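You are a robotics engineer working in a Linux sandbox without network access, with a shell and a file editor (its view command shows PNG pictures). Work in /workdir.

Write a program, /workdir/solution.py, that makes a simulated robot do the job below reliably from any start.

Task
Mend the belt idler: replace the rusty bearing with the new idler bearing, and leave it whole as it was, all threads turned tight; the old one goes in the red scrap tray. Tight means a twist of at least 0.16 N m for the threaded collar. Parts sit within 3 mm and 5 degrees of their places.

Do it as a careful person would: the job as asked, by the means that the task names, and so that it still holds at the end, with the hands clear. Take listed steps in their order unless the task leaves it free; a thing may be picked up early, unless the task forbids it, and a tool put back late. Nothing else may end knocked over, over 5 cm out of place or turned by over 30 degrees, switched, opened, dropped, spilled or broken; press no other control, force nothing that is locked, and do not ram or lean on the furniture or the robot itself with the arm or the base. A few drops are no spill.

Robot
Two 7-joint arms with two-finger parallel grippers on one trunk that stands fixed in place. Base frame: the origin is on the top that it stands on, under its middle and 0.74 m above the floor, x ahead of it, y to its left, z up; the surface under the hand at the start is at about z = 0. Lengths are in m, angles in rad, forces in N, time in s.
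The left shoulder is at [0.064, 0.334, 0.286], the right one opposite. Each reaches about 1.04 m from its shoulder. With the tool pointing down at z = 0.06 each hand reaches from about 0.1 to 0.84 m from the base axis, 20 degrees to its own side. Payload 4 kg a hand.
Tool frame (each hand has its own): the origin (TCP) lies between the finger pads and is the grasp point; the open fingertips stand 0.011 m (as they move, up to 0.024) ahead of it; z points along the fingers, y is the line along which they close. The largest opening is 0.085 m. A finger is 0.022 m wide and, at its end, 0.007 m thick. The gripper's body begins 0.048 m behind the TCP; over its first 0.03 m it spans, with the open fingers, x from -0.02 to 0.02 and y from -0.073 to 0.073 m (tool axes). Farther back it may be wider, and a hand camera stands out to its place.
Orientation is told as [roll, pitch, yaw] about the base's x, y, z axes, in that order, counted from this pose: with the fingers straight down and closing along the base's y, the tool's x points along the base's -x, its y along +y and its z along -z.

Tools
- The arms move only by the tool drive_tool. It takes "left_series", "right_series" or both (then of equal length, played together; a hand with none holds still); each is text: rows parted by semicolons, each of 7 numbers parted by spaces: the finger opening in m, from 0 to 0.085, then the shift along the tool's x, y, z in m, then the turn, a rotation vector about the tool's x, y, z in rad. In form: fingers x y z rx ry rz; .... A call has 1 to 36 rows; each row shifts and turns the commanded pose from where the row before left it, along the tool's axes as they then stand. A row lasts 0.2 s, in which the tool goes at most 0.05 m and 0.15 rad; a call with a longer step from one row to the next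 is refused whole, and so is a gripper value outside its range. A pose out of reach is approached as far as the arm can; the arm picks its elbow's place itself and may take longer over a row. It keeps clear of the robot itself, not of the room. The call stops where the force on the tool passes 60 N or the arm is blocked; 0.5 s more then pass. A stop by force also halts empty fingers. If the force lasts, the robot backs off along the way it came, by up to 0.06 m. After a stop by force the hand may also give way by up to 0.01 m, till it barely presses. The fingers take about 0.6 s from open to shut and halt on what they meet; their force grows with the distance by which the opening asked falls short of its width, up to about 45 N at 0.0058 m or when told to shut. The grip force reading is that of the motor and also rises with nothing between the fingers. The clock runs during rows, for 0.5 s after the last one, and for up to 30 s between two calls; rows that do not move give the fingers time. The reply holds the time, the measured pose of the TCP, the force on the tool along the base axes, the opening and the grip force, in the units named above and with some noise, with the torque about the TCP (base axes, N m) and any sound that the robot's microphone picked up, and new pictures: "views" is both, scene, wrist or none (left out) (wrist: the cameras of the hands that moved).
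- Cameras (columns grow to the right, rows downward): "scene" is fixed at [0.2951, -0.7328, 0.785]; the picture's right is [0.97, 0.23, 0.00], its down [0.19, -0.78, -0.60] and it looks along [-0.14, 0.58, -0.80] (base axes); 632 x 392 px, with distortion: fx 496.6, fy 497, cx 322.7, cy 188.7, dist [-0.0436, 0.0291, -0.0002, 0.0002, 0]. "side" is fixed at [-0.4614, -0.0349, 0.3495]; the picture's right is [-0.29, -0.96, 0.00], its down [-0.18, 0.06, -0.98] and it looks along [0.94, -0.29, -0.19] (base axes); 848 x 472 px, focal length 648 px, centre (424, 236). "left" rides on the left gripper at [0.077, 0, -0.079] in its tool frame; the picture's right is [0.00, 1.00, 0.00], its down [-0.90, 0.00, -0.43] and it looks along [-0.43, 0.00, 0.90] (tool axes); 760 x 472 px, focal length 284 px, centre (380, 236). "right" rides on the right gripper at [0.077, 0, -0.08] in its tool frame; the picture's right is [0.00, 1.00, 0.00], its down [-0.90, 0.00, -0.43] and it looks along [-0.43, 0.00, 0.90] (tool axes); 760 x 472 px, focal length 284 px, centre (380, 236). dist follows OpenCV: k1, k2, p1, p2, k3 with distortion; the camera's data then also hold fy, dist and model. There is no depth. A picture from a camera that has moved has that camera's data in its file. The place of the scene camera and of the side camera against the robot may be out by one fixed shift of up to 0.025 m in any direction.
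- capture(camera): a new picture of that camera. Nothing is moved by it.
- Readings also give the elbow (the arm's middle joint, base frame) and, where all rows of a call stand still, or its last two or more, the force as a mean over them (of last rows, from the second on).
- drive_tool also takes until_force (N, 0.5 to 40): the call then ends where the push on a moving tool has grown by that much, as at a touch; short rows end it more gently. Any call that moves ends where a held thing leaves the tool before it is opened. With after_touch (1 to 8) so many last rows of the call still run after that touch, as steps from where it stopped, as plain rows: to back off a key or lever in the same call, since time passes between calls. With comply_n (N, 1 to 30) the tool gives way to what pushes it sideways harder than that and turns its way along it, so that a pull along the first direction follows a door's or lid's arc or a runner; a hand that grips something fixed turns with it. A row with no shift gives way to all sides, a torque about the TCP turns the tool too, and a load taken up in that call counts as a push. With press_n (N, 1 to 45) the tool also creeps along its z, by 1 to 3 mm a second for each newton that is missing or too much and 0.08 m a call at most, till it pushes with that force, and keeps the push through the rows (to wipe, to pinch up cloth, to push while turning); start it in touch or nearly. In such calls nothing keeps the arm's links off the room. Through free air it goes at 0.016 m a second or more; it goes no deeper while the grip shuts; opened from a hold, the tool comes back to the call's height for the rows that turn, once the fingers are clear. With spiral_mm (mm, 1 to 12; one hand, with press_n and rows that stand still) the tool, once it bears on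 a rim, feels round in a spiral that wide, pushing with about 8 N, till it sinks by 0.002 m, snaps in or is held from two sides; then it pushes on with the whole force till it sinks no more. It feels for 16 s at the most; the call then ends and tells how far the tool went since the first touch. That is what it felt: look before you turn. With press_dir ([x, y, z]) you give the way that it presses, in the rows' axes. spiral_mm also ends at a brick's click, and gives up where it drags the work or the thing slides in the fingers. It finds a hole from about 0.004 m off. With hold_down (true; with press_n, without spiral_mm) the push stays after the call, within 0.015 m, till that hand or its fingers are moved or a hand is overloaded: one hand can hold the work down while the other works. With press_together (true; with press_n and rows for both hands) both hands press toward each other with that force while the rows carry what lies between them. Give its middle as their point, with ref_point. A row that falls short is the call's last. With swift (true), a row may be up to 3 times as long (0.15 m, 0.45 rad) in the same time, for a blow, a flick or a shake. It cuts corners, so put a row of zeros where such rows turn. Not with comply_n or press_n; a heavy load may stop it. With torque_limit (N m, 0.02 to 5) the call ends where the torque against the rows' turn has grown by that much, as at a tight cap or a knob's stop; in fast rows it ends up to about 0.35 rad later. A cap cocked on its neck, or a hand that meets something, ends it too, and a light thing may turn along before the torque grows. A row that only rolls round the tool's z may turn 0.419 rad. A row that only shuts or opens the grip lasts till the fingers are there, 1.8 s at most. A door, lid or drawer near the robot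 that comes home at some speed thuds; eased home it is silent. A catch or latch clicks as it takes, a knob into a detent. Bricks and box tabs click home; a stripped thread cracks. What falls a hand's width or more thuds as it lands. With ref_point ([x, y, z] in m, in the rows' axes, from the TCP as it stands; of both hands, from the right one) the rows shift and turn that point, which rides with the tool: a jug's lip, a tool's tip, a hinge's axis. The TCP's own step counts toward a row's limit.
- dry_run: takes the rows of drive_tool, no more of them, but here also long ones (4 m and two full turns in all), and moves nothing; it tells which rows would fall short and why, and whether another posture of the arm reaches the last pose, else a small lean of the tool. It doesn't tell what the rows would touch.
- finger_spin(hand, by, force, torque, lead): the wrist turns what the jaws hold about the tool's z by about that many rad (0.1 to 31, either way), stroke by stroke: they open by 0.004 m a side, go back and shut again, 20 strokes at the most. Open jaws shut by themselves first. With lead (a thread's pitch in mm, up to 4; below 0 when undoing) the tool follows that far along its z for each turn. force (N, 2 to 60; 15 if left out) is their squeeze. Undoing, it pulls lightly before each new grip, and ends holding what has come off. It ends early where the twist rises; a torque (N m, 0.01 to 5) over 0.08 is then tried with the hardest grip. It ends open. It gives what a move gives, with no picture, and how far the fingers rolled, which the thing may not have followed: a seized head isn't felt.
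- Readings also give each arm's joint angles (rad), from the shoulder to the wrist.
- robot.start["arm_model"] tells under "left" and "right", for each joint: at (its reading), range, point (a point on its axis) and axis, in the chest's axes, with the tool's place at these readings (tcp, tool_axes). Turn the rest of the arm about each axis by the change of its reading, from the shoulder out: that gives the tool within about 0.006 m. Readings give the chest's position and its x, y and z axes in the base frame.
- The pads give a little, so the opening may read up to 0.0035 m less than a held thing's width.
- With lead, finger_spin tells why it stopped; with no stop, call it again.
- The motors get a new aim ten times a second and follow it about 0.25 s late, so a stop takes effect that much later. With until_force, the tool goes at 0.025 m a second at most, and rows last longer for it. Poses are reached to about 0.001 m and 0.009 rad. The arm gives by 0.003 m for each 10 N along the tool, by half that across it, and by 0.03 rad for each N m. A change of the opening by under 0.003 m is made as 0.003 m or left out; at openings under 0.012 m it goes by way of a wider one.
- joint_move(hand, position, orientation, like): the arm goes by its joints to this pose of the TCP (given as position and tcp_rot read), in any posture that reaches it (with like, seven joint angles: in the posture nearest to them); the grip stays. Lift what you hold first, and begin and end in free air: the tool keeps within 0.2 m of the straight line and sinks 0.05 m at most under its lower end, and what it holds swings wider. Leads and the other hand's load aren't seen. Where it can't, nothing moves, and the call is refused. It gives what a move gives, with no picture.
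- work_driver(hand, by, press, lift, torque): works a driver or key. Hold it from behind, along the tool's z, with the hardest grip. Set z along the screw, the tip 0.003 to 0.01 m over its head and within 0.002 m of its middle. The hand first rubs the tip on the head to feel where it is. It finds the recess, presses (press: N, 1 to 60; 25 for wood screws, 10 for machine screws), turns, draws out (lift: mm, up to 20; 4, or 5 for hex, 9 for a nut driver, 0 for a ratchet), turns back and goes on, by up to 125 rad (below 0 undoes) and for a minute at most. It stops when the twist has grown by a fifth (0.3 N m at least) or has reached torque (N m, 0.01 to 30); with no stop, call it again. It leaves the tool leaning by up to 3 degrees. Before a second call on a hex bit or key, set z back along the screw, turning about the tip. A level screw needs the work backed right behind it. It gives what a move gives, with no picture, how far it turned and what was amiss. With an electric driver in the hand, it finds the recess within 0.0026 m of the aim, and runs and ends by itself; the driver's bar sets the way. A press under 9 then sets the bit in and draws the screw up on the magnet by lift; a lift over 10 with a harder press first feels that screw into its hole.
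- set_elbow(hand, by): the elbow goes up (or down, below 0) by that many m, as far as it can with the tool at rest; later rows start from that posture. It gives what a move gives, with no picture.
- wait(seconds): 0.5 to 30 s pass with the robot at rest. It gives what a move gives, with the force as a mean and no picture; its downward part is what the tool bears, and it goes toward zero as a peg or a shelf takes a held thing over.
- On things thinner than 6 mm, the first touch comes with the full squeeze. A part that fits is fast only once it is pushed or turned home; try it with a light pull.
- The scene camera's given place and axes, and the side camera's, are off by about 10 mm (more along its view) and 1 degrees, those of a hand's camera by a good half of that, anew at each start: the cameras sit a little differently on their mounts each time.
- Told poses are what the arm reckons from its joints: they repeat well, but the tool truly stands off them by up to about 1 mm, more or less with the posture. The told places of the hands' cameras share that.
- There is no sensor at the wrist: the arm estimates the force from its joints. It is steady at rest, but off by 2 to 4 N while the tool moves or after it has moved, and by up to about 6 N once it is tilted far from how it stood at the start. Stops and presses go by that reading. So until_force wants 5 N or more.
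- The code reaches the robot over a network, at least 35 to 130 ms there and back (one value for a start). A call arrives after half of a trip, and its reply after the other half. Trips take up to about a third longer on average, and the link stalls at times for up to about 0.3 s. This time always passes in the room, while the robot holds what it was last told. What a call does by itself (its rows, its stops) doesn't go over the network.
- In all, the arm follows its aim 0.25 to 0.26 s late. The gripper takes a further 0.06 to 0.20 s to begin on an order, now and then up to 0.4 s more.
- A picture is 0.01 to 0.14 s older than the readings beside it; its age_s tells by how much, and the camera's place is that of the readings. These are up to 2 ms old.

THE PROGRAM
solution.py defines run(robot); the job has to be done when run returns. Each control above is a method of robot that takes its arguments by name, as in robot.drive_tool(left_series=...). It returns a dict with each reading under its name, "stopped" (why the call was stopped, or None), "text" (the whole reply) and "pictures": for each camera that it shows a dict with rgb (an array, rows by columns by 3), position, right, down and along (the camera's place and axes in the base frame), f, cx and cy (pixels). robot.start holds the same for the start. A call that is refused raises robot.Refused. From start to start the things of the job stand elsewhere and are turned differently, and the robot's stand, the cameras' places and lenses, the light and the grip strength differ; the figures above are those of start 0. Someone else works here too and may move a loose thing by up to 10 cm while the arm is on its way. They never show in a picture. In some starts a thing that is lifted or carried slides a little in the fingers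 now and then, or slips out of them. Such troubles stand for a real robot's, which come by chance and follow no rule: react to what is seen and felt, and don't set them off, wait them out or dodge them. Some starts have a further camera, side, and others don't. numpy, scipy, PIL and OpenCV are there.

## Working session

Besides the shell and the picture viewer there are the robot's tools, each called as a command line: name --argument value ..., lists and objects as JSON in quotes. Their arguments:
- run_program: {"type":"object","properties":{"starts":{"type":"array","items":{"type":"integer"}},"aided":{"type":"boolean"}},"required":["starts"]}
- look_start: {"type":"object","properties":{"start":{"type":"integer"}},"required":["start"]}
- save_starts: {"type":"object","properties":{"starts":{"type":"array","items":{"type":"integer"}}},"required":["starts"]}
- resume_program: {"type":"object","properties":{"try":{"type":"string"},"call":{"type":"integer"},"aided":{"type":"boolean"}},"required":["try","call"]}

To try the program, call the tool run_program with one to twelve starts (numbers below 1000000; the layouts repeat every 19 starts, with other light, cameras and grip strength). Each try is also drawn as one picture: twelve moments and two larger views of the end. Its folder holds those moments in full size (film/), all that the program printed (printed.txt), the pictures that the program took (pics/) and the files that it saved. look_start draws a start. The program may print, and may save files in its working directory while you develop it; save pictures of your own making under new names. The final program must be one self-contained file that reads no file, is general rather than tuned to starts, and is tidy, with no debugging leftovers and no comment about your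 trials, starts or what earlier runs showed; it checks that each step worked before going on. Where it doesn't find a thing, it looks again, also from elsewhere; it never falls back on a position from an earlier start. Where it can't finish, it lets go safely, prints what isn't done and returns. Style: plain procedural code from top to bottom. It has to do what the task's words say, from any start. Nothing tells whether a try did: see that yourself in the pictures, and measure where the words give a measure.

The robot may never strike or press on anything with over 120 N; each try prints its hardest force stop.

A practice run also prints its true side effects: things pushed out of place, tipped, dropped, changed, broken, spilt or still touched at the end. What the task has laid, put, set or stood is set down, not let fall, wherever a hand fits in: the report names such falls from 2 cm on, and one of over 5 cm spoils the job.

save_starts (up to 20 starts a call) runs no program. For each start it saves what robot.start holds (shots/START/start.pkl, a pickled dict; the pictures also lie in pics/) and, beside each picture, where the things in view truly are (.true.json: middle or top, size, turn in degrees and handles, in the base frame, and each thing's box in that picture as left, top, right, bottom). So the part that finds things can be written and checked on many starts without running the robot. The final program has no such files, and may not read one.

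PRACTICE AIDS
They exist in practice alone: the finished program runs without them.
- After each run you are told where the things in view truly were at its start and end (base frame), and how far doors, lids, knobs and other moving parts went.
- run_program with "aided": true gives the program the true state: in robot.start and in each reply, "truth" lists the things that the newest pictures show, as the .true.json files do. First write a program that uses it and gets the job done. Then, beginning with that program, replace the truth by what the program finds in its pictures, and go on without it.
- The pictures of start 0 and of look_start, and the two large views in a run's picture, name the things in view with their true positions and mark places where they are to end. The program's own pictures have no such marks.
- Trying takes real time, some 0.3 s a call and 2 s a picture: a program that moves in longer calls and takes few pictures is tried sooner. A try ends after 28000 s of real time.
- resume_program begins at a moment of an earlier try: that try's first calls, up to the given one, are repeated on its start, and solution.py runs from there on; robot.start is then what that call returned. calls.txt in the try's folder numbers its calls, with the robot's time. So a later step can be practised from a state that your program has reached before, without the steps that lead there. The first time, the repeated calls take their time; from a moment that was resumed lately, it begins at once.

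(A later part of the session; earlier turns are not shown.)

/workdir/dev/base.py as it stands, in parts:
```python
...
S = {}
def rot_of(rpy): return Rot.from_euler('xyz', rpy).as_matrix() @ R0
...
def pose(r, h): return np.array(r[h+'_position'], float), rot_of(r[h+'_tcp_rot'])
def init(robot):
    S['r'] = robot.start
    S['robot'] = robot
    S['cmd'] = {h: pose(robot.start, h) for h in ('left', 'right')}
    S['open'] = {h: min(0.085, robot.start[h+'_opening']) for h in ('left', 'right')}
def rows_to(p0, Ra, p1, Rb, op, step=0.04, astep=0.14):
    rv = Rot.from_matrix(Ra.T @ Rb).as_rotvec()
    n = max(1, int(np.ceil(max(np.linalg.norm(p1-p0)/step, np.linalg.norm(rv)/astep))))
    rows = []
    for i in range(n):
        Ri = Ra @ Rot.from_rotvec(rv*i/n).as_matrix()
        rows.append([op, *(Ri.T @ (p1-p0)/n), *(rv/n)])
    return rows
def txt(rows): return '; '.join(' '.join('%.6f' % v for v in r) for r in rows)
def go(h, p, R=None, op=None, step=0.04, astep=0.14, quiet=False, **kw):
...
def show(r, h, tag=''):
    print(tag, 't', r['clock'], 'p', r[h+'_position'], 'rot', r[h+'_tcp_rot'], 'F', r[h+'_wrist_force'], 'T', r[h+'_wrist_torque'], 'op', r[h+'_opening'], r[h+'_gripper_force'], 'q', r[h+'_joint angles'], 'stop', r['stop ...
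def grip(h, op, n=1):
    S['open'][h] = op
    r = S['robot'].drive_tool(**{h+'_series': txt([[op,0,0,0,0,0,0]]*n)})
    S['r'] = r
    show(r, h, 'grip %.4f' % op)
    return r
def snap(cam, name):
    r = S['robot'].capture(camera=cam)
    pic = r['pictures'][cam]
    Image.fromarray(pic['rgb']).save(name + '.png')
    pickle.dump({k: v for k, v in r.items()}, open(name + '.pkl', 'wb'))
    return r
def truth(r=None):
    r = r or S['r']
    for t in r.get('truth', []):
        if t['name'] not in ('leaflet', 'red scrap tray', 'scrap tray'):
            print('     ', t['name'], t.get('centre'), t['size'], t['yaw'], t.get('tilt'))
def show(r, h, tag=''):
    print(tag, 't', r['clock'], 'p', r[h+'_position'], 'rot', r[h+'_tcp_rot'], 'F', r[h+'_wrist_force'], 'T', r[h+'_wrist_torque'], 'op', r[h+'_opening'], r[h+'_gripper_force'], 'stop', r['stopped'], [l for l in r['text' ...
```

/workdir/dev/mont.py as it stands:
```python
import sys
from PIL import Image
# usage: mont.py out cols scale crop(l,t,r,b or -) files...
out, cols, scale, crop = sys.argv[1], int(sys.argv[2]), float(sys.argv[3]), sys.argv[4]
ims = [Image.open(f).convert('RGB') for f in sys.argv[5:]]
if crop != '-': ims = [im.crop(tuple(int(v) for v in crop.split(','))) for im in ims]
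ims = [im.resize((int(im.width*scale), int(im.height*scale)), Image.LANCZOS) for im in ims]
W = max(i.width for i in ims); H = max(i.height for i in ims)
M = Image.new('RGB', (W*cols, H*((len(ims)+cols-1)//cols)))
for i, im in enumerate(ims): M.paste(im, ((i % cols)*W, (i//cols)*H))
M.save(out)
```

```bash
cd /workdir; sed -e "s/\['stops so far.*//" -e 's/stop stopped in row/STOP row/' -e 's/ T \[[^]]*\]//' runs/007*/printed.txt | cut -c1-150; grep -o "heard:[^']*" runs/007*/printed.txt; cd runs/007*/; python3 ../../dev/mont.py ../../view/a.png 4 1.6 240,120,520,400 col_2.png brg_0.png brg_2.png pul_0.png pul_2.png spa_0.png spa_2.png rus_0.png rus_1.png rus_2.png bare.png bare2.png
```

```text
go [0.18  0.06  0.165] t 214.7 p [0.1798, 0.0595, 0.165] rot [-0.005, -0.009, 1.979] F [0.0, 1.0, -0.6] op 0.0296 44.3 stop None 
go [0.18  0.06  0.165] t 216.6 p [0.1799, 0.0612, 0.1655] rot [-0.005, -0.003, 1.204] F [-0.5, 1.3, -0.5] op 0.0296 43.5 stop None 
      idler bearing [0.328, 0.054, 0.008] [0.035, 0.035, 0.016] 138.0 0
      idler pulley [0.18, 0.06, 0.064] [0.058, 0.058, 0.032] -89.0 1
      idler bearing [0.18, 0.06, 0.08] [0.035, 0.035, 0.016] -89.0 1
      threaded collar [0.18, 0.062, 0.145] [0.03, 0.03, 0.014] 78.0 1
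      grease cap [0.259, 0.141, 0.008] [0.017, 0.017, 0.015] -90.0 0
go [0.31  0.19  0.016] t 222.3 p [0.3093, 0.1896, 0.0277] rot [0.002, 0.0, 1.199] F [0.0, -0.5, -0.2] op 0.0296 43.4 STOP row 6 (right hand): the forc
grip 0.0450 t 223.3 p [0.3092, 0.1897, 0.0276] rot [0.002, 0.0, 1.199] F [-0.1, -0.1, -0.4] op 0.0452 0.0 stop None 
      idler bearing [0.328, 0.054, 0.008] [0.035, 0.035, 0.016] 138.0 0
      idler pulley [0.18, 0.06, 0.064] [0.058, 0.058, 0.032] -89.0 1
      idler bearing [0.18, 0.06, 0.08] [0.035, 0.035, 0.016] -89.0 1
      threaded collar [0.309, 0.191, 0.007] [0.03, 0.03, 0.014] 78.0 0
      grease cap [0.259, 0.141, 0.008] [0.017, 0.017, 0.015] -90.0 0
go [0.18   0.06   0.1055] t 230.9 p [0.1801, 0.06, 0.1051] rot [0.002, 0.002, 1.199] F [0.9, 0.8, 0.3] op 0.0504 0.0 stop None 
grip 0.0000 t 232.4 p [0.1808, 0.0598, 0.1052] rot [0.0, 0.002, 1.199] F [2.3, -0.7, 1.0] op 0.0348 43.6 stop None 
go [0.18   0.06   0.1095] t 233.6 p [0.1805, 0.0597, 0.1053] rot [-0.005, -0.004, 1.206] F [3.2, 0.5, -8.7] op 0.0348 44.7 stop None 
go [0.18   0.06   0.1155] t 235.4 p [0.1804, 0.0599, 0.1119] rot [0.0, 0.004, 1.199] F [5.3, 0.6, -16.9] op 0.0348 44.3 stop None 
go [0.18  0.06  0.165] t 236.6 p [0.1784, 0.0613, 0.1727] rot [0.003, -0.004, 1.201] F [-1.3, 1.0, 0.2] op 0.0348 43.7 stop None 
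      idler bearing [0.328, 0.054, 0.008] [0.035, 0.035, 0.016] 138.0 0
      bearing spacer [0.18, 0.06, 0.064] [0.021, 0.021, 0.016] -88.0 1
      idler pulley [0.18, 0.06, 0.064] [0.058, 0.058, 0.032] -89.0 1
      idler bearing [0.178, 0.061, 0.148] [0.035, 0.035, 0.016] -89.0 1
      threaded collar [0.309, 0.191, 0.007] [0.03, 0.03, 0.014] 78.0 0
      grease cap [0.259, 0.141, 0.008] [0.017, 0.017, 0.015] -90.0 0
      rusty bearing [0.18, 0.06, 0.048] [0.035, 0.035, 0.016] -88.0 1
go [0.33  0.12  0.023] t 241.2 p [0.3305, 0.121, 0.0402] rot [0.003, -0.004, 1.201] F [0.8, 1.3, 1.7] op 0.0 28.8 STOP row 3 (right hand): the force o
grip 0.0500 t 242.3 p [0.3301, 0.1202, 0.0401] rot [-0.004, -0.002, 1.203] F [-0.4, 0.8, 0.5] op 0.0504 0.0 stop None 
go [0.18  0.06  0.074] t 248.8 p [0.1802, 0.0599, 0.074] rot [-0.007, -0.004, 1.201] F [0.1, 0.0, -0.3] op 0.0757 0.0 stop None 
grip 0.0000 t 250.6 p [0.1805, 0.0599, 0.0741] rot [-0.007, -0.004, 1.201] F [0.6, 0.0, -0.2] op 0.058 43.4 stop None 
go [0.18  0.06  0.078] t 251.6 p [0.1806, 0.0599, 0.0762] rot [0.002, 0.003, 1.201] F [2.6, -1.2, -4.0] op 0.058 43.5 stop None 
go [0.18  0.06  0.084] t 252.9 p [0.1786, 0.0608, 0.0846] rot [0.005, 0.002, 1.201] F [-1.5, 0.3, -3.2] op 0.058 43.2 stop None 
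go [0.18  0.06  0.165] t 254.5 p [0.1802, 0.0594, 0.1664] rot [-0.005, -0.005, 1.199] F [-0.8, 1.7, -2.6] op 0.0577 42.9 stop None 
go [ 0.16  -0.07   0.016] t 259.0 p [0.1599, -0.0696, 0.0279] rot [0.002, 0.002, 1.201] F [1.0, 0.1, -3.7] op 0.0577 42.9 STOP row 4 (right hand): the
grip 0.0750 t 260.0 p [0.1599, -0.0695, 0.0279] rot [0.002, 0.002, 1.201] F [0.7, 0.2, -0.6] op 0.0751 0.0 stop None 
go [0.18  0.06  0.083] t 265.9 p [0.1799, 0.0599, 0.0825] rot [-0.002, -0.005, 1.195] F [0.4, -0.1, -0.8] op 0.04 0.0 stop None 
grip 0.0000 t 267.5 p [0.1803, 0.0599, 0.0829] rot [-0.002, -0.005, 1.195] F [2.1, -1.4, 0.2] op 0.0208 43.7 stop None 
go [0.18  0.06  0.087] t 268.7 p [0.1802, 0.06, 0.086] rot [-0.003, 0.005, 1.202] F [3.1, -1.9, -2.4] op 0.0208 44.0 stop None 
go [0.18  0.06  0.093] t 270.1 p [0.1798, 0.0605, 0.0938] rot [0.004, 0.003, 1.202] F [1.3, -0.8, -0.6] op 0.0216 1.3 stop None 
go [0.18  0.06  0.165] t 271.6 p [0.1799, 0.0597, 0.1658] rot [0.002, -0.005, 1.201] F [0.4, 0.1, 0.0] op 0.0208 43.3 stop None 
go [ 0.28  -0.015  0.017] t 276.4 p [0.2804, -0.0157, 0.0277] rot [-0.005, 0.005, 1.201] F [-0.1, 0.4, 1.3] op 0.0208 43.5 STOP row 5 (right hand): th
grip 0.0350 t 277.4 p [0.2804, -0.0157, 0.0276] rot [-0.005, 0.005, 1.201] F [-0.1, 0.6, 0.9] op 0.0348 0.1 stop None 
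go [0.18  0.06  0.069] t 282.9 p [0.1799, 0.0603, 0.0688] rot [0.0, -0.005, 1.203] F [-0.8, 1.5, -0.8] op 0.0497 0.0 stop None 
grip 0.0000 t 284.8 p [0.1806, 0.06, 0.0694] rot [-0.002, -0.005, 1.203] F [0.1, 1.3, -0.6] op 0.0348 44.0 stop None 
go [0.18  0.06  0.073] t 285.8 p [0.1806, 0.0601, 0.0694] rot [-0.002, 0.0, 1.201] F [2.3, 3.9, -8.8] op 0.0348 43.5 stop None 
go [0.18  0.06  0.079] t 287.4 p [0.1803, 0.0589, 0.0727] rot [0.009, 0.006, 1.192] F [2.7, 5.8, -23.9] op 0.0348 43.5 stop None 
go [0.18  0.06  0.165] t 289.7 p [0.178, 0.0605, 0.1741] rot [-0.002, -0.003, 1.201] F [-0.9, 0.7, -1.8] op 0.0348 43.5 stop None 
go [ 0.316 -0.126  0.023] t 294.3 p [0.3151, -0.1257, 0.0369] rot [0.002, 0.002, 1.201] F [0.1, 0.8, 0.1] op 0.0348 44.4 STOP row 2 (right hand): the 
grip 0.0500 t 295.3 p [0.3159, -0.1264, 0.0368] rot [0.002, 0.002, 1.201] F [-0.1, 2.1, 0.3] op 0.0499 0.1 stop None 
go [0.18  0.06  0.165] t 299.5 p [0.1808, 0.0594, 0.1666] rot [0.002, 0.0, 1.201] F [-1.0, -0.9, 0.2] op 0.0848 0.0 stop None 
go [0.18 0.08 0.15] t 301.0 p [0.1801, 0.0798, 0.1496] rot [0.0, -0.002, 1.571] F [-2.2, -0.1, -1.1] op 0.0848 0.1 stop None 
go [0.18 0.01 0.12] t 302.8 p [0.1801, 0.011, 0.12] rot [-0.004, 0.0, 1.569] F [-0.4, 0.8, 0.1] op 0.0848 0.0 stop None 
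go [0.18  0.01  0.165] t 304.4 p [0.1792, 0.0108, 0.1651] rot [-0.002, 0.0, 1.197] F [-0.3, 1.6, 0.4] op 0.0848 0.1 stop None 
```

View /workdir/view/a.png

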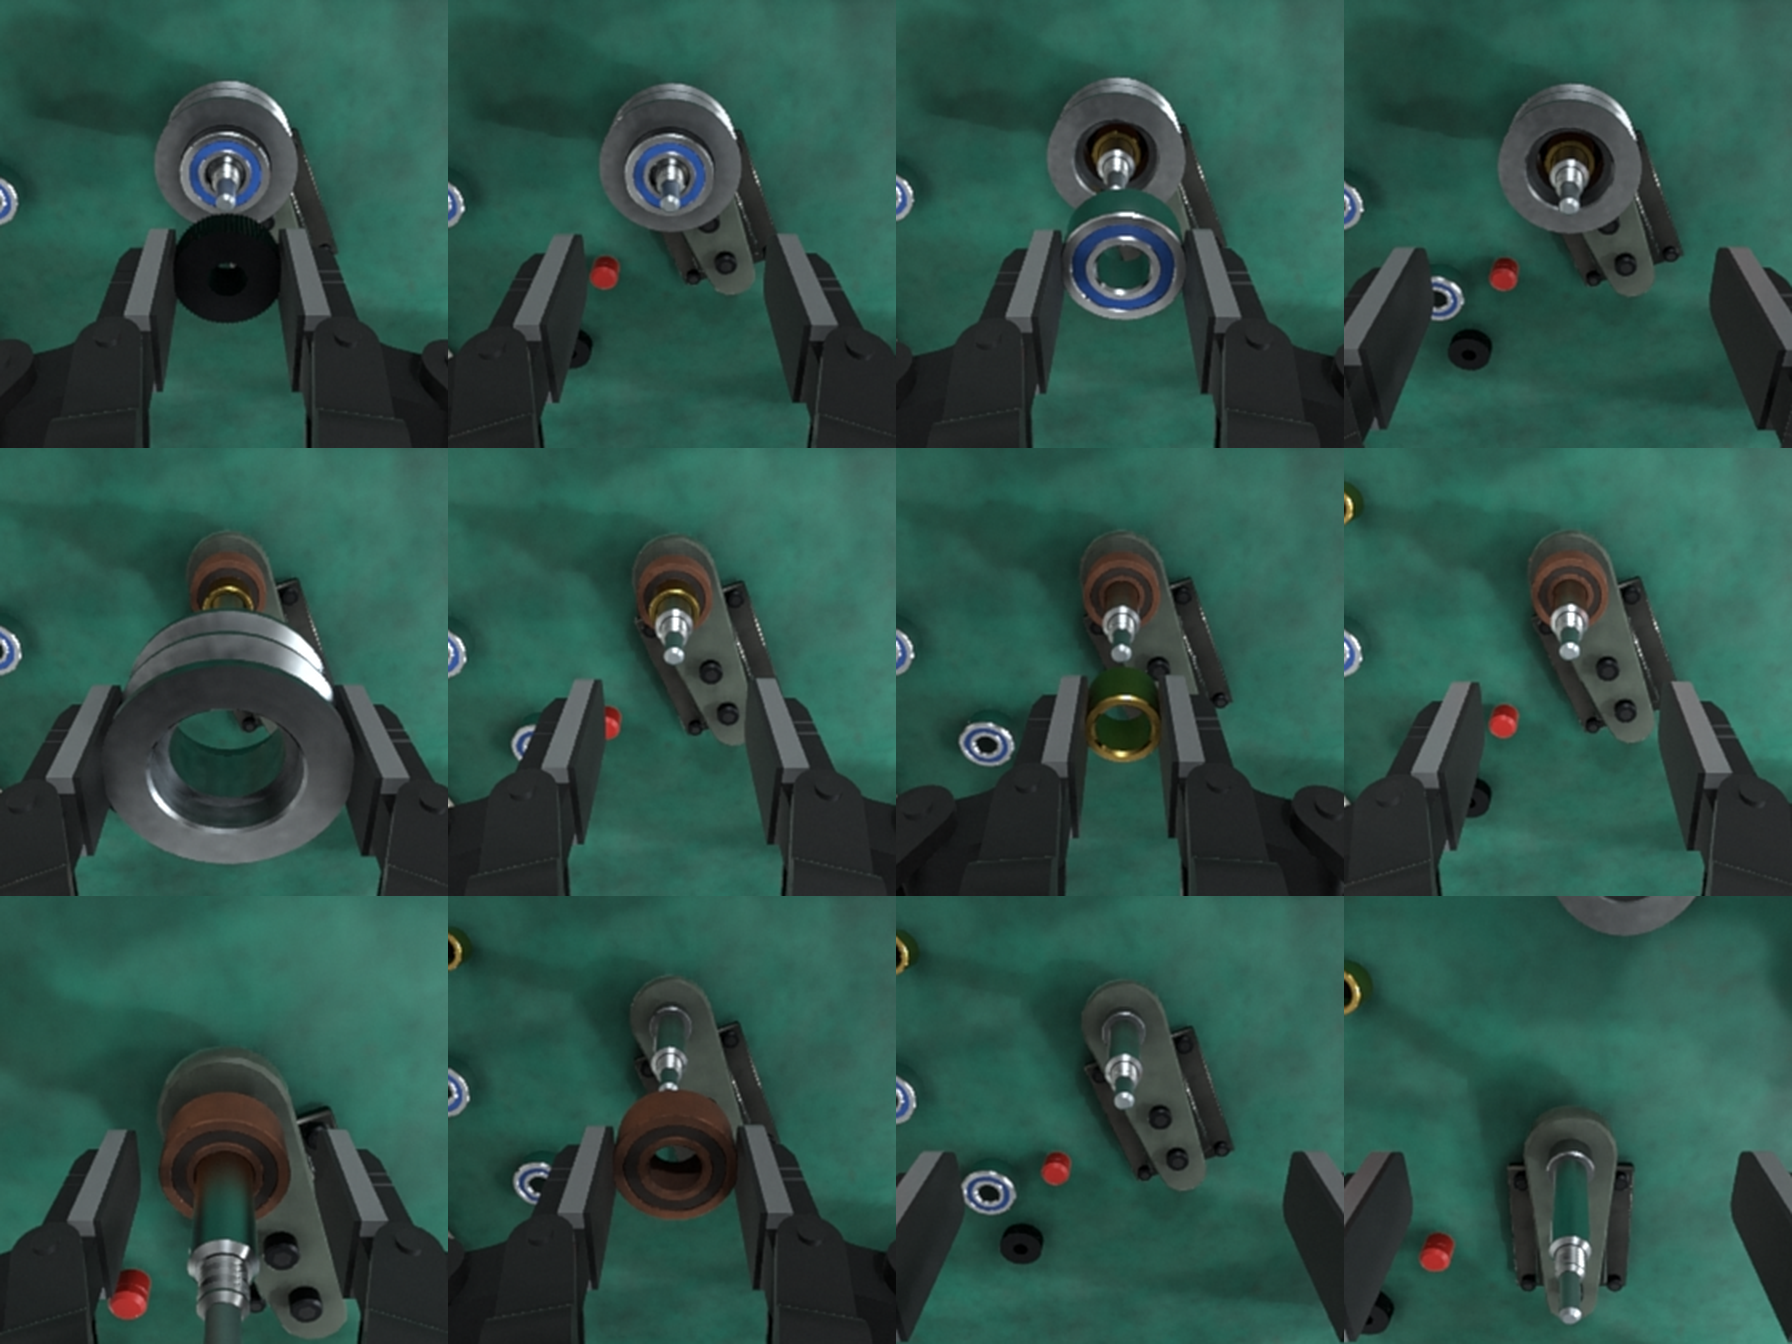

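```bash
cd /workdir/runs/007*/; python3 -c "
import pickle
for n in ['brg_2','pul_0','pul_2','tray','bare']:
    d=pickle.load(open(n+'.pkl','rb')); print(n,{k:(v if k!='pictures' else list(v)) for k,v in d.items() if k!='truth'}, len(d.get('truth',[])) if d.get('truth') is not None else None)
"; sed -n 58,70p calls.txt; ls pics | head -8; sed -n 22,25p printed.txt | cut -c1-700
```

```text
brg_2 {'stopped': None, 'text': 'taken', 'taken': '', 'pictures': ['right']} 10
pul_0 {'stopped': None, 'text': 'taken', 'taken': '', 'pictures': ['right']} 0
pul_2 {'stopped': None, 'text': 'taken', 'taken': '', 'pictures': ['right']} 0
tray {'stopped': None, 'text': 'taken', 'taken': '', 'pictures': ['right']} 0
bare {'stopped': None, 'text': 'taken', 'taken': '', 'pictures': ['right']} 0
58 227.8 s capture
59 229.8 s drive_tool
60 230.9 s drive_tool
61 231.0 s capture
62 232.4 s drive_tool
63 233.6 s drive_tool
64 235.4 s drive_tool
65 236.6 s drive_tool
66 236.7 s capture
67 238.6 s drive_tool
68 240.0 s drive_tool
69 241.2 s drive_tool
70 242.3 s drive_tool
067_right.json
067_right.png
075_right.json
075_right.png
078_right.json
078_right.png
083_right.json
083_right.png
      idler pulley [0.18, 0.06, 0.064] [0.058, 0.058, 0.032] -89.0 1
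      idler bearing [0.178, 0.061, 0.148] [0.035, 0.035, 0.016] -89.0 1
      threaded collar [0.309, 0.191, 0.007] [0.03, 0.03, 0.014] 78.0 0
      grease cap [0.259, 0.141, 0.008] [0.017, 0.017, 0.015] -90.0 0
```

View /workdir/runs/007_start10/film.png

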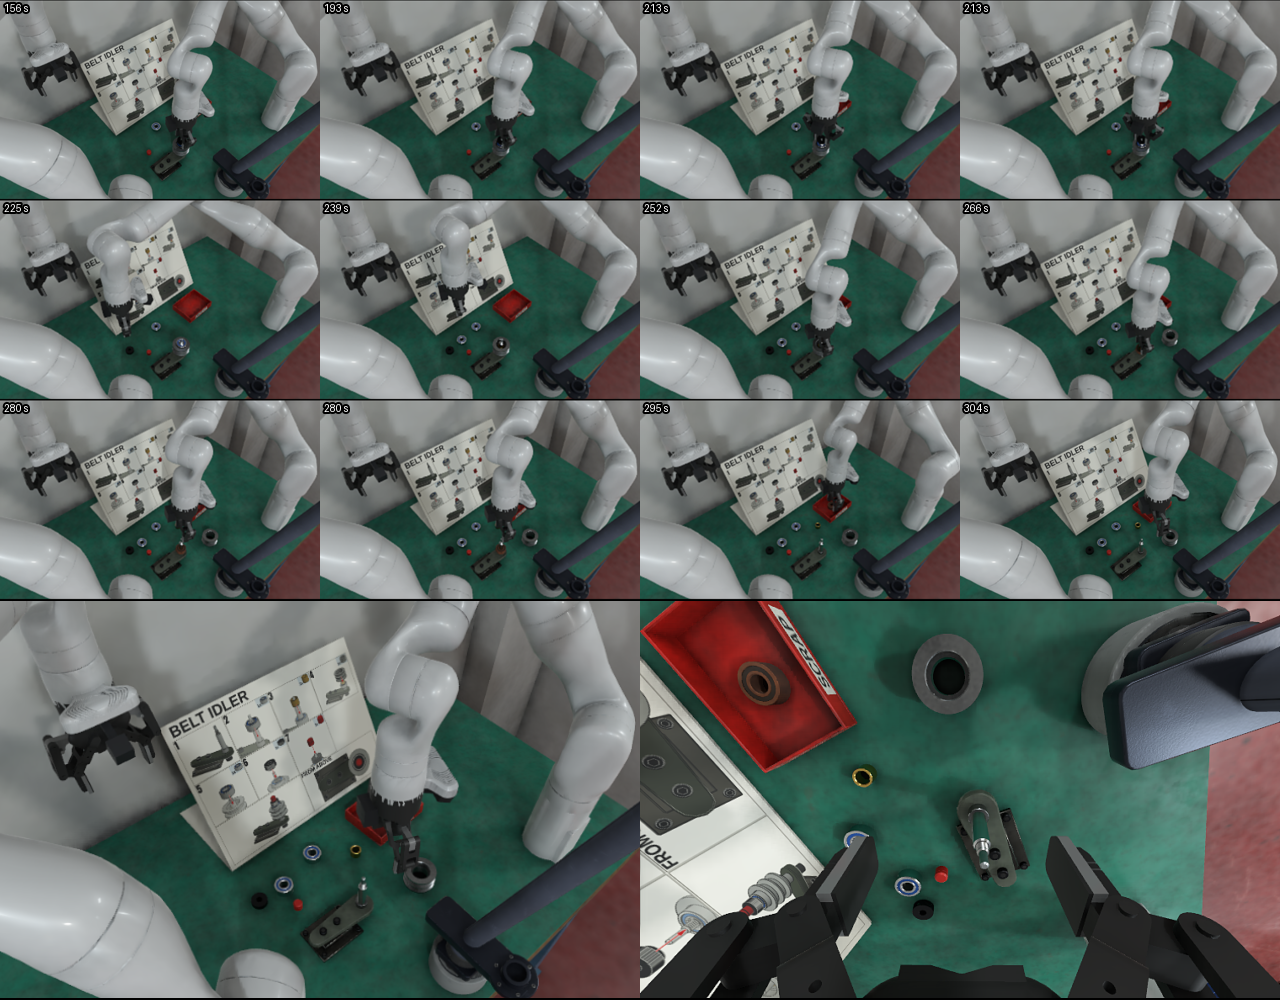

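```bash
cd /workdir/runs/007*/; ls -l --time-style=full-iso solution.py col_2.png bare2.png printed.txt film.png | cut -c25-; cat > /workdir/dev/cam.py <<'EOF'
import numpy as np, cv2, pickle
def load(f):
    d = pickle.load(open(f, 'rb')); return list(d['pictures'].values())[0]
def proj(c, P):
    P = np.asarray(P, float) - c['position']
    x, y, z = P @ c['right'], P @ c['down'], P @ c['along']
    return np.stack([c['cx'] + c['f']*x/z, c['cy'] + c['f']*y/z], -1)
def circ(x, y, z, r, n=90):
    a = np.linspace(0, 2*np.pi, n, endpoint=False)
    return np.stack([x + r*np.cos(a), y + r*np.sin(a), np.full(n, z)], 1)
def zoom(c, box, k, curves=()):
    l, t, r, b = box
    im = cv2.resize(c['rgb'][t:b, l:r], None, fx=k, fy=k, interpolation=cv2.INTER_CUBIC)
    for uv in curves:
        for u, v in uv: cv2.circle(im, (int((u-l)*k), int((v-t)*k)), 1, (255, 255, 0), -1)
    return im
EOF
python3 -c "
import sys; sys.path.insert(0,'/workdir/dev')
from cam import *
from PIL import Image
ims=[]
for n,box in [('bare2',(320,250,440,400)),('rus_1',(320,250,440,400)),('brg_2',(320,200,440,350))]:
    c=load(n+'.pkl'); print(c['position'],c['right'],c['down'],c['along'],c['f'])
    ims.append(zoom(c,box,5,[proj(c,circ(.18,.06,.115,.003,20)),proj(c,circ(.18,.06,.04,.01,30)),proj(c,circ(.18,.06,.086,.0075,30))]))
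Image.fromarray(np.hstack(ims)).save('/workdir/view/a.png')
"
```

```text
  390809 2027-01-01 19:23:24.294529463 +0000 bare2.png
  401076 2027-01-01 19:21:37.210524947 +0000 col_2.png
 1429254 1970-01-01 00:00:00.000000000 +0000 film.png
    9644 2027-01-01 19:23:25.260085261 +0000 printed.txt
    4022 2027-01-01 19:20:26.566924870 +0000 solution.py
[ 0.1801 -0.0653  0.1994] [-1.      0.0015 -0.0034] [-1.000e-04  9.031e-01  4.295e-01] [ 0.0037  0.4295 -0.9031] 283.9
[ 0.1521 -0.0114  0.148 ] [-0.933   0.3598 -0.0013] [0.3237 0.8407 0.4341] [ 0.1573  0.4046 -0.9009] 283.9
[ 0.1512 -0.0101  0.2515] [-0.9326  0.3611  0.0032] [0.3266 0.84   0.4332] [ 0.1537  0.4051 -0.9013] 283.9
```

View /workdir/view/a.png

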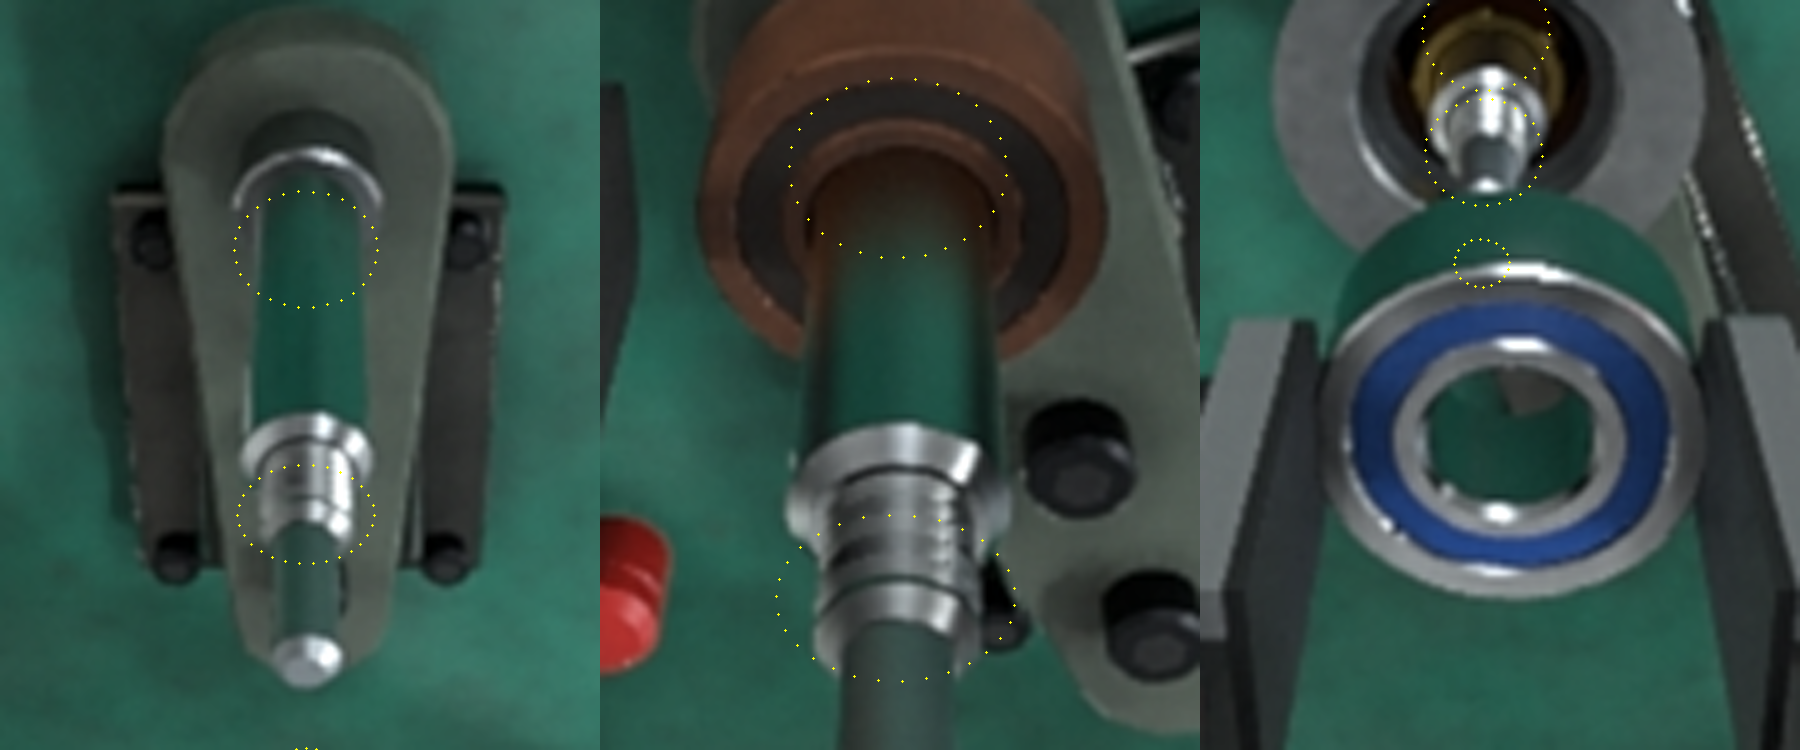

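```bash
cd /workdir/runs/007*/; tail -2 calls.txt; python3 -c "
import sys; sys.path.insert(0,'/workdir/dev')
from cam import *
from scipy import ndimage as ndi
c=load('bare.pkl'); a=c['rgb'].astype(float)
def back(u,v,z):
    d=c['along']+c['right']*(u-c['cx'])/c['f']+c['down']*(v-c['cy'])/c['f']; return c['position']+d*(z-c['position'][2])/d[2]
for name,m,z in [('blue',(a[...,2]>a[...,1]*1.3)&(a[...,2]>100),.016),('red',(a[...,0]>a[...,1]*2.5)&(a[...,0]>100),.008)]:
    l,n=ndi.label(m)
    for i in range(1,n+1):
        ys,xs=np.nonzero(l==i)
        if 30<len(xs)<600: print(name,len(xs),back(xs.mean()+.5,ys.mean()+.5,z))
"
cd /workdir; cat > dev/e6.py <<'EOF'
def run(robot):
    init(robot)
    h='right'
    R=rot_of([0,0,1.2])
    X,Y=0.18,0.06
    def dry(pts):
        p0,Ra=pose(S['r'],h); rows=[]
        for p,Rb in pts:
            rows+=rows_to(p0,Ra,np.array(p),Rb,0.05,step=9,astep=9); p0,Ra=np.array(p),Rb
        try:
            r=robot.dry_run(right_series=txt(rows)); print('DRY',[np.round(p,3).tolist() for p,_ in pts],{k:v for k,v in r.items() if k not in('truth',)})
        except robot.Refused as e: print('refused',e)
    dry([([0.2,0.0,0.165],R)])
    dry([([0.2,0.0,0.165],R),([0.0,0.0,0.165],R),([0.2,0.0,0.165],R)])
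    dry([([0.2,0.0,0.03],R),([0.0,0.0,0.03],R)])
    dry([([0.2,0.0,0.03],rot_of([0,0,0])),([0.0,0.0,0.03],rot_of([0,0,0]))])
    dry([([0.2,-0.25,0.03],R)])
    dry([([0.2,0.0,0.165],rot_of([0,0,3.0]))])
    go(h,[0.328,0.054,0.165],R,op=0.05,quiet=True)
    truth(snap(h,'nb0'))
    go(h,[0.328,0.054,0.06],R,quiet=True)
    snap(h,'nb1')
    go(h,[0.328,0.054,0.029],R,quiet=True)
    grip(h,0)
    go(h,[0.328,0.054,0.165],R)
    go(h,[X+0.001,Y+0.001,0.165],R)
    snap(h,'nb2')
    go(h,[X+0.001,Y+0.001,0.15],R)
    for z in (0.13,0.11,0.10,0.09,0.08,0.075,0.07,0.066,0.062,0.058):
        go(h,[X+0.001,Y+0.001,z],R,step=0.004)
    r=robot.drive_tool(right_series=txt([[0]*7]*10),press_n=40); S['r']=r; show(r,h,'press')
    truth(snap(h,'nb3'))
EOF
cat dev/base.py dev/e6.py > solution.py; cat > dev/pr.sh <<'EOF'
#!/bin/bash
sed -e "s/'stops so far[^']*',\? \?//" -e 's/stop stopped in row.*/STOP/' -e 's/ rot \[[^]]*\]//' -e 's/ stop None//' -e 's/ \[\]$//' "$1"/printed.txt | cut -c1-${2:-170}
EOF
chmod +x dev/pr.sh
```

```text
122 302.8 s capture
123 304.4 s drive_tool
blue 264 [0.3214617  0.05120188 0.016     ]
blue 62 [0.29349854 0.14116635 0.016     ]
red 181 [0.25481831 0.13746758 0.008     ]
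red 55 [0.54780917 0.08308982 0.008     ]
```

resume_program --try "runs/007_start10" --call 123 --aided true

```text
start 10: the program ran to its end; ended at 331 s after 28 calls; force stops 3, the hardest at 83 N; side effects: id new is still touched; id worn is still touched; picture: runs/008_start10/film.png
truly, at the start (base frame, m): idler bearing middle [0.328, 0.054, 0.008], turned 138.0 degrees; idler pulley middle [0.18, 0.06, 0.064], turned -90.0 degrees; idler bearing middle [0.18, 0.06, 0.08], turned -90.0 degrees; threaded collar middle [0.18, 0.06, 0.095], turned -90.0 degrees; grease cap middle [0.18, 0.06, 0.111], turned -90.0 degrees; red scrap tray top [0.316, -0.126, 0.004], turned -86.0 degrees; leaflet middle [0.501, -0.013, 0.133], turned -88.0 degrees; scrap tray middle [0.316, -0.126, 0.014], turned -86.0 degrees
truly, at the end (base frame, m): idler bearing middle [0.181, 0.061, 0.09], turned 140.0 degrees; bearing spacer middle [0.278, -0.016, 0.008], turned -88.0 degrees; idler pulley middle [0.158, -0.068, 0.016], turned -92.0 degrees; idler bearing middle [0.159, -0.068, 0.032], turned -91.0 degrees; threaded collar middle [0.33, 0.121, 0.007], turned 125.0 degrees; grease cap middle [0.259, 0.141, 0.008], turned -90.0 degrees; rusty bearing middle [0.18, 0.06, 0.048], turned -88.0 degrees; red scrap tray top [0.316, -0.126, 0.004], turned -86.0 degrees; scrap tray middle [0.316, -0.126, 0.014], turned -86.0 degrees; leaflet middle [0.501, -0.013, 0.133], turned -88.0 degrees
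 84 N']
go [0.181 0.061 0.08 ] t 320.4 p [0.1815, 0.0624, 0.0829] rot [0.004, -0.009, 1.201] F [2.0, 2.5, 25.4] T [-0.39, -0.27, -0.43] op 0.0343 43.5 stop None ['stops so far: 4, the hardest at 84 N']
go [0.181 0.061 0.075] t 321.6 p [0.1815, 0.0624, 0.0827] rot [0.002, -0.006, 1.199] F [1.2, -0.6, 42.8] T [-0.27, -0.36, -0.38] op 0.0343 42.9 stop None ['stops so far: 4, the hardest at 84 N']
go [0.181 0.061 0.07 ] t 323.2 p [0.1816, 0.0624, 0.0791] rot [-0.002, -0.002, 1.199] F [-0.3, -1.1, 1.8] T [-0.04, -0.33, -0.32] op 0.0343 43.5 stop stopped in row 4 (right hand): the force on the tool passed its limit at 63 N (the readings are from after the stop); the commanded pose is now the measured one ['stops so far: 5, the hardest at 84 N', 'stopped in row 4 (right hand): the force on the tool passed its limit at 63 N (the readings are from after the stop); the commanded pose is now the measured one']
go [0.181 0.061 0.066] t 324.5 p [0.1816, 0.0625, 0.0789] rot [-0.004, -0.007, 1.199] F [1.5, -5.2, 29.8] T [-0.11, -0.22, -0.3] op 0.0343 43.5 stop None ['stops so far: 5, the hardest at 84 N']
go [0.181 0.061 0.062] t 326.1 p [0.1817, 0.0624, 0.0793] rot [-0.004, -0.009, 1.199] F [-0.3, -0.1, 1.6] T [-0.13, -0.4, -0.35] op 0.0343 43.4 stop stopped in row 5 (right hand): the force on the tool passed its limit at 63 N (the readings are from after the stop); the commanded pose is now the measured one ['stops so far: 6, the hardest at 84 N', 'stopped in row 5 (right hand): the force on the tool passed its limit at 63 N (the readings are from after the stop); the commanded pose is now the measured one']
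go [0.181 0.061 0.058] t 327.9 p [0.1816, 0.0625, 0.0787] rot [-0.003, -0.014, 1.201] F [-0.1, -8.5, 48.0] T [-0.27, -0.3, -0.37] op 0.0343 43.2 stop None ['stops so far: 6, the hardest at 84 N']
press t 330.4 p [0.1816, 0.0625, 0.0787] rot [-0.001, -0.015, 1.201] F [-0.2, -6.3, 38.8] T [-0.23, -0.36, -0.35] op 0.0343 43.4 stop None ['stops so far: 6, the hardest at 84 N']
      idler bearing [0.181, 0.061, 0.09] [0.035, 0.035, 0.016] 140.0 12
      bearing spacer [0.278, -0.016, 0.008] [0.021, 0.021, 0.016] -88.0 0
      idler pulley [0.158, -0.068, 0.016] [0.058, 0.058, 0.032] -92.0 0
      idler bearing [0.159, -0.068, 0.032] [0.035, 0.035, 0.016] -91.0 0
      threaded collar [0.33, 0.121, 0.007] [0.03, 0.03, 0.014] 125.0 0
      grease cap [0.259, 0.141, 0.008] [0.017, 0.017, 0.015] -90.0 0
      rusty bearing [0.18, 0.06, 0.048] [0.035, 0.035, 0.016] -88.0 0
```

```bash
cd /workdir; dev/pr.sh runs/008* 520 | head -8; tail -2 runs/008*/calls.txt
```

```text
DRY [[0.2, 0.0, 0.165]] {'stopped': None, 'text': 'every row is in reach', 'every row is in reach': '', 'pictures': {}}
DRY [[0.2, 0.0, 0.165], [0.0, 0.0, 0.165], [0.2, 0.0, 0.165]] {'stopped': None, 'text': "right hand would fall short: row 2, 3 (row 2: the arm would meet the robot's body; short by 0.06 m and 0.0 rad; another posture of the arm reaches the last pose)", 'right hand would fall short': "row 2, 3 (row 2: the arm would meet the robot's body; short by 0.06 m and 0.0 rad; another posture of the arm reaches the last pose)", 'pictures': {}}
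DRY [[0.2, 0.0, 0.03], [0.0, 0.0, 0.03]] {'stopped': None, 'text': "right hand would fall short: row 2 (row 2: the arm would meet the robot's body; short by 0.109 m and 0.0 rad; no clear posture reaches the last pose from here)", 'right hand would fall short': "row 2 (row 2: the arm would meet the robot's body; short by 0.109 m and 0.0 rad; no clear posture reaches the last pose from here)", 'pictures': {}}
DRY [[0.2, 0.0, 0.03], [0.0, 0.0, 0.03]] {'stopped': None, 'text': "right hand would fall short: row 2 (row 2: the arm would meet the robot's body; short by 0.109 m and 0.0 rad; no clear posture reaches the last pose from here)", 'right hand would fall short': "row 2 (row 2: the arm would meet the robot's body; short by 0.109 m and 0.0 rad; no clear posture reaches the last pose from here)", 'pictures': {}}
DRY [[0.2, -0.25, 0.03]] {'stopped': None, 'text': 'right hand would fall short: row 1 (row 1: joint 4 at its end (1 is at the shoulder); short by 0.127 m and 0.07 rad; no clear posture reaches the last pose from here; it does with the tool turned by [-0.244, 0.087, 0.0] rad about the base axes)', 'right hand would fall short': 'row 1 (row 1: joint 4 at its end (1 is at the shoulder); short by 0.127 m and 0.07 rad; no clear posture reaches the last pose from here; it does with the tool turned by [-0.244, 0.087, 0.0
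DRY [[0.2, 0.0, 0.165]] {'stopped': None, 'text': 'right hand would fall short: row 1 (row 1: joint 6, 7 at its end (1 is at the shoulder); short by 0.065 m and 0.489 rad; another posture of the arm reaches the last pose)', 'right hand would fall short': 'row 1 (row 1: joint 6, 7 at its end (1 is at the shoulder); short by 0.065 m and 0.489 rad; another posture of the arm reaches the last pose)', 'pictures': {}}
      idler bearing [0.328, 0.054, 0.008] [0.035, 0.035, 0.016] 138.0 0
      bearing spacer [0.278, -0.016, 0.008] [0.021, 0.021, 0.016] -88.0 0
150 330.4 s drive_tool
151 330.5 s capture
```

```bash
cd /workdir; dev/pr.sh runs/008* 130 | sed -n 14,26p; cd runs/008*/; sed -n 47,50p calls.txt; sed -n 120,124p calls.txt; python3 ../../dev/mont.py ../../view/a.png 4 1.6 240,120,520,420 nb0.png nb1.png nb2.png nb3.png
```

```text
grip 0.0000 t 307.7 p [0.3284, 0.0535, 0.0294] F [-0.6, 1.0, 0.0] T [-0.48, -0.33, -0.17] op 0.0348 44.2
go [0.328 0.054 0.165] t 309.8 p [0.3285, 0.054, 0.1636] F [0.2, -0.1, 0.2] T [-0.21, -0.07, -0.21] op 0.0348 43.7
go [0.181 0.061 0.165] t 311.4 p [0.1805, 0.0605, 0.1658] F [-0.6, -0.1, -0.1] T [-0.11, -0.26, -0.13] op 0.0348 44.0
go [0.181 0.061 0.15 ] t 313.2 p [0.1818, 0.0614, 0.1512] F [0.1, 0.2, 0.1] T [-0.04, -0.12, -0.11] op 0.0348 43.7
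go [0.181 0.061 0.13 ] t 314.9 p [0.1806, 0.0608, 0.1292] F [-0.1, 0.2, -1.3] T [-0.29, -0.36, 0.01] op 0.0348 43.9
go [0.181 0.061 0.11 ] t 316.5 p [0.1808, 0.061, 0.1152] F [-1.1, -2.4, 11.6] T [-0.44, -0.25, 0.01] op 0.0348 43.4
go [0.181 0.061 0.1  ] t 317.9 p [0.1813, 0.0626, 0.1049] F [0.3, -2.4, 19.0] T [-0.32, -0.22, -0.32] op 0.0348 43.5
go [0.181 0.061 0.09 ] t 319.3 p [0.1816, 0.0628, 0.0905] F [0.3, 1.2, 19.5] T [-0.35, -0.34, -0.23] op 0.0343 43.7
go [0.181 0.061 0.08 ] t 320.4 p [0.1815, 0.0624, 0.0829] F [2.0, 2.5, 25.4] T [-0.39, -0.27, -0.43] op 0.0343 43.5
go [0.181 0.061 0.075] t 321.6 p [0.1815, 0.0624, 0.0827] F [1.2, -0.6, 42.8] T [-0.27, -0.36, -0.38] op 0.0343 42.9
go [0.181 0.061 0.07 ] t 323.2 p [0.1816, 0.0624, 0.0791] F [-0.3, -1.1, 1.8] T [-0.04, -0.33, -0.32] op 0.0343 43.5 STOP
go [0.181 0.061 0.066] t 324.5 p [0.1816, 0.0625, 0.0789] F [1.5, -5.2, 29.8] T [-0.11, -0.22, -0.3] op 0.0343 43.5
go [0.181 0.061 0.062] t 326.1 p [0.1817, 0.0624, 0.0793] F [-0.3, -0.1, 1.6] T [-0.13, -0.4, -0.35] op 0.0343 43.4 STOP
47 193.3 s finger_spin
48 213.3 s finger_spin
49 214.5 s drive_tool
50 216.5 s drive_tool
120 298.5 s drive_tool
121 299.7 s drive_tool
122 299.8 s capture
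123 301.2 s drive_tool
124 301.3 s dry_run
```

View /workdir/view/a.png

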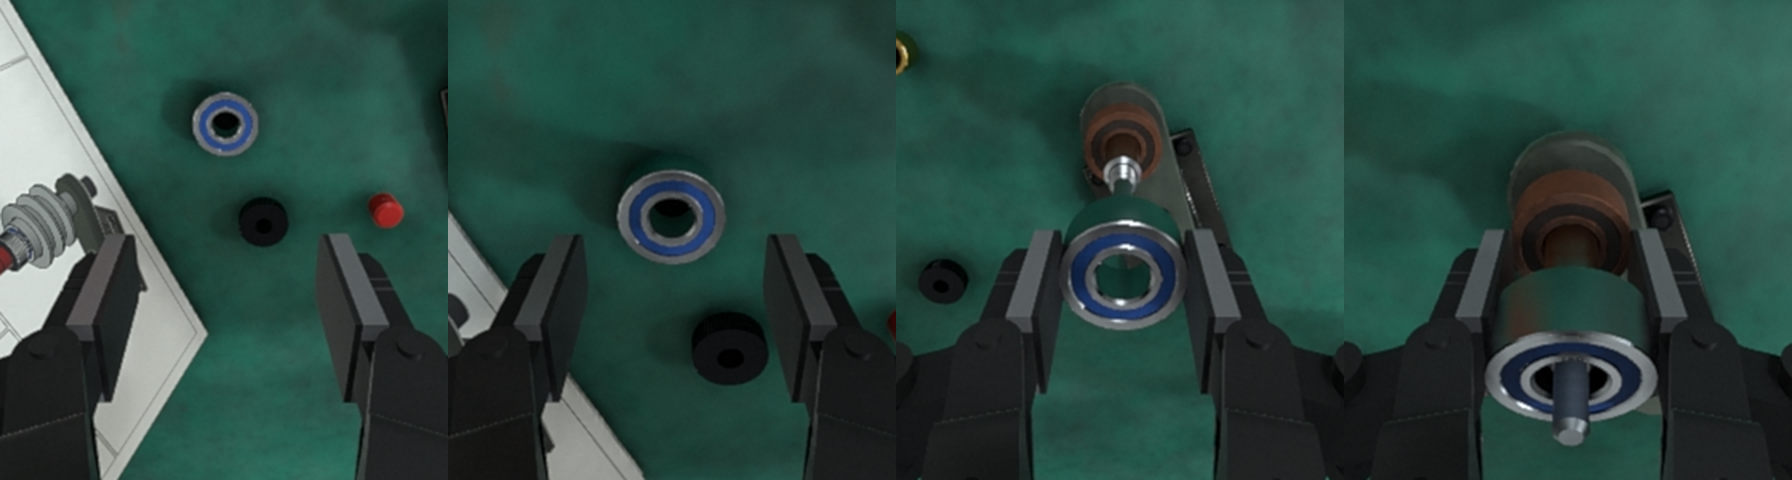

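```bash
cd /workdir; cat >> dev/base.py <<'EOF'
def rel(h, rows, tag=None, **kw):
    """rows: list of (dx,dy,dz[,rz]) in tool axes"""
    rr = [[S['open'][h], r[0], r[1], r[2], 0, 0, r[3] if len(r) > 3 else 0] for r in rows]
    r = S['robot'].drive_tool(**{h+'_series': txt(rr)}, **kw); S['r'] = r
    if tag is not None: brief(r, h, tag)
    return r
def brief(r, h, tag):
    p, R = pose(r, h)
    ex = [l for l in r['text'].split('\n') if not l.startswith(('left', 'right', 'chest', 'clock', 'stops so far', 'stopped'))]
    print('%-10s t%.1f' % (tag, r['clock']), np.round(p*1000, 1), np.round(r[h+'_tcp_rot'], 3), 'Ft', np.round(R.T @ np.array(r[h+'_wrist_force']), 1), 'Tz', r[h+'_wrist_torque'][2], 'op', r[h+'_opening'], r[h+'_gripper_force'], (r['stopped'] or '')[:110], ex or '')
def show(r, h, tag=''): brief(r, h, tag[:4])
def tr(name, r=None):
    r = r or S['r']
    print('      ', [(t['centre'], t['tilt']) for t in r.get('truth', []) if name in t['name']])
EOF
cat > dev/e7.py <<'EOF'
def run(robot):
    init(robot)
    h='right'
    R=rot_of([0,0,1.2])
    X,Y=0.1808,0.060
    go(h,[X,Y,0.15],R,op=0.05,quiet=True)
    go(h,[X,Y,0.08],R,quiet=True)
    go(h,[X,Y,0.058],R,step=0.002,until_force=6)
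    tr('rusty')
    go(h,[X,Y,0.0675],R)
    grip(h,0)
    for i in range(22):
        rel(h,[(0,0,-0.001)],'pull%d'%i); tr('rusty')
    go(h,[X,Y,0.09],R,step=0.003); tr('rusty')
    go(h,[X,Y,0.15],R,step=0.004); tr('rusty')
    snap(h,'r0')
    go(h,[0.316,-0.126,0.15],R,quiet=True)
    go(h,[0.316,-0.126,0.045],R,quiet=True)
    go(h,[0.316,-0.126,0.02],R,step=0.002,until_force=6)
    grip(h,0.05)
    go(h,[0.316,-0.126,0.1],R,quiet=True)
    go(h,[0.328,0.054,0.1],R,quiet=True)
    go(h,[0.3285,0.054,0.06],R,quiet=True)
    snap(h,'nb1')
    go(h,[0.3285,0.054,0.028],R)
    grip(h,0)
    go(h,[0.328,0.054,0.155],R,quiet=True)
    go(h,[X,Y,0.155],R)
    snap(h,'nb2')
    go(h,[X,Y,0.13],R)
    ex=R[:,0]
    for d in (0,0.0007,-0.0007,0.0014,-0.0014):
        P=np.array([X,Y,0])+ex*d
        go(h,P+[0,0,0.128],R,quiet=True)
        go(h,P+[0,0,0.120],R,step=0.003)
        rel(h,[(0,0,0.002)]*10,'ins%.1f'%(d*1000),until_force=6); tr('idler bearing')
        rel(h,[(0,0,-0.002)]*5)
        go(h,P+[0,0,0.135],R,step=0.003,quiet=True)
EOF
cat dev/base.py dev/e7.py > solution.py
```

```text
(no output)
```

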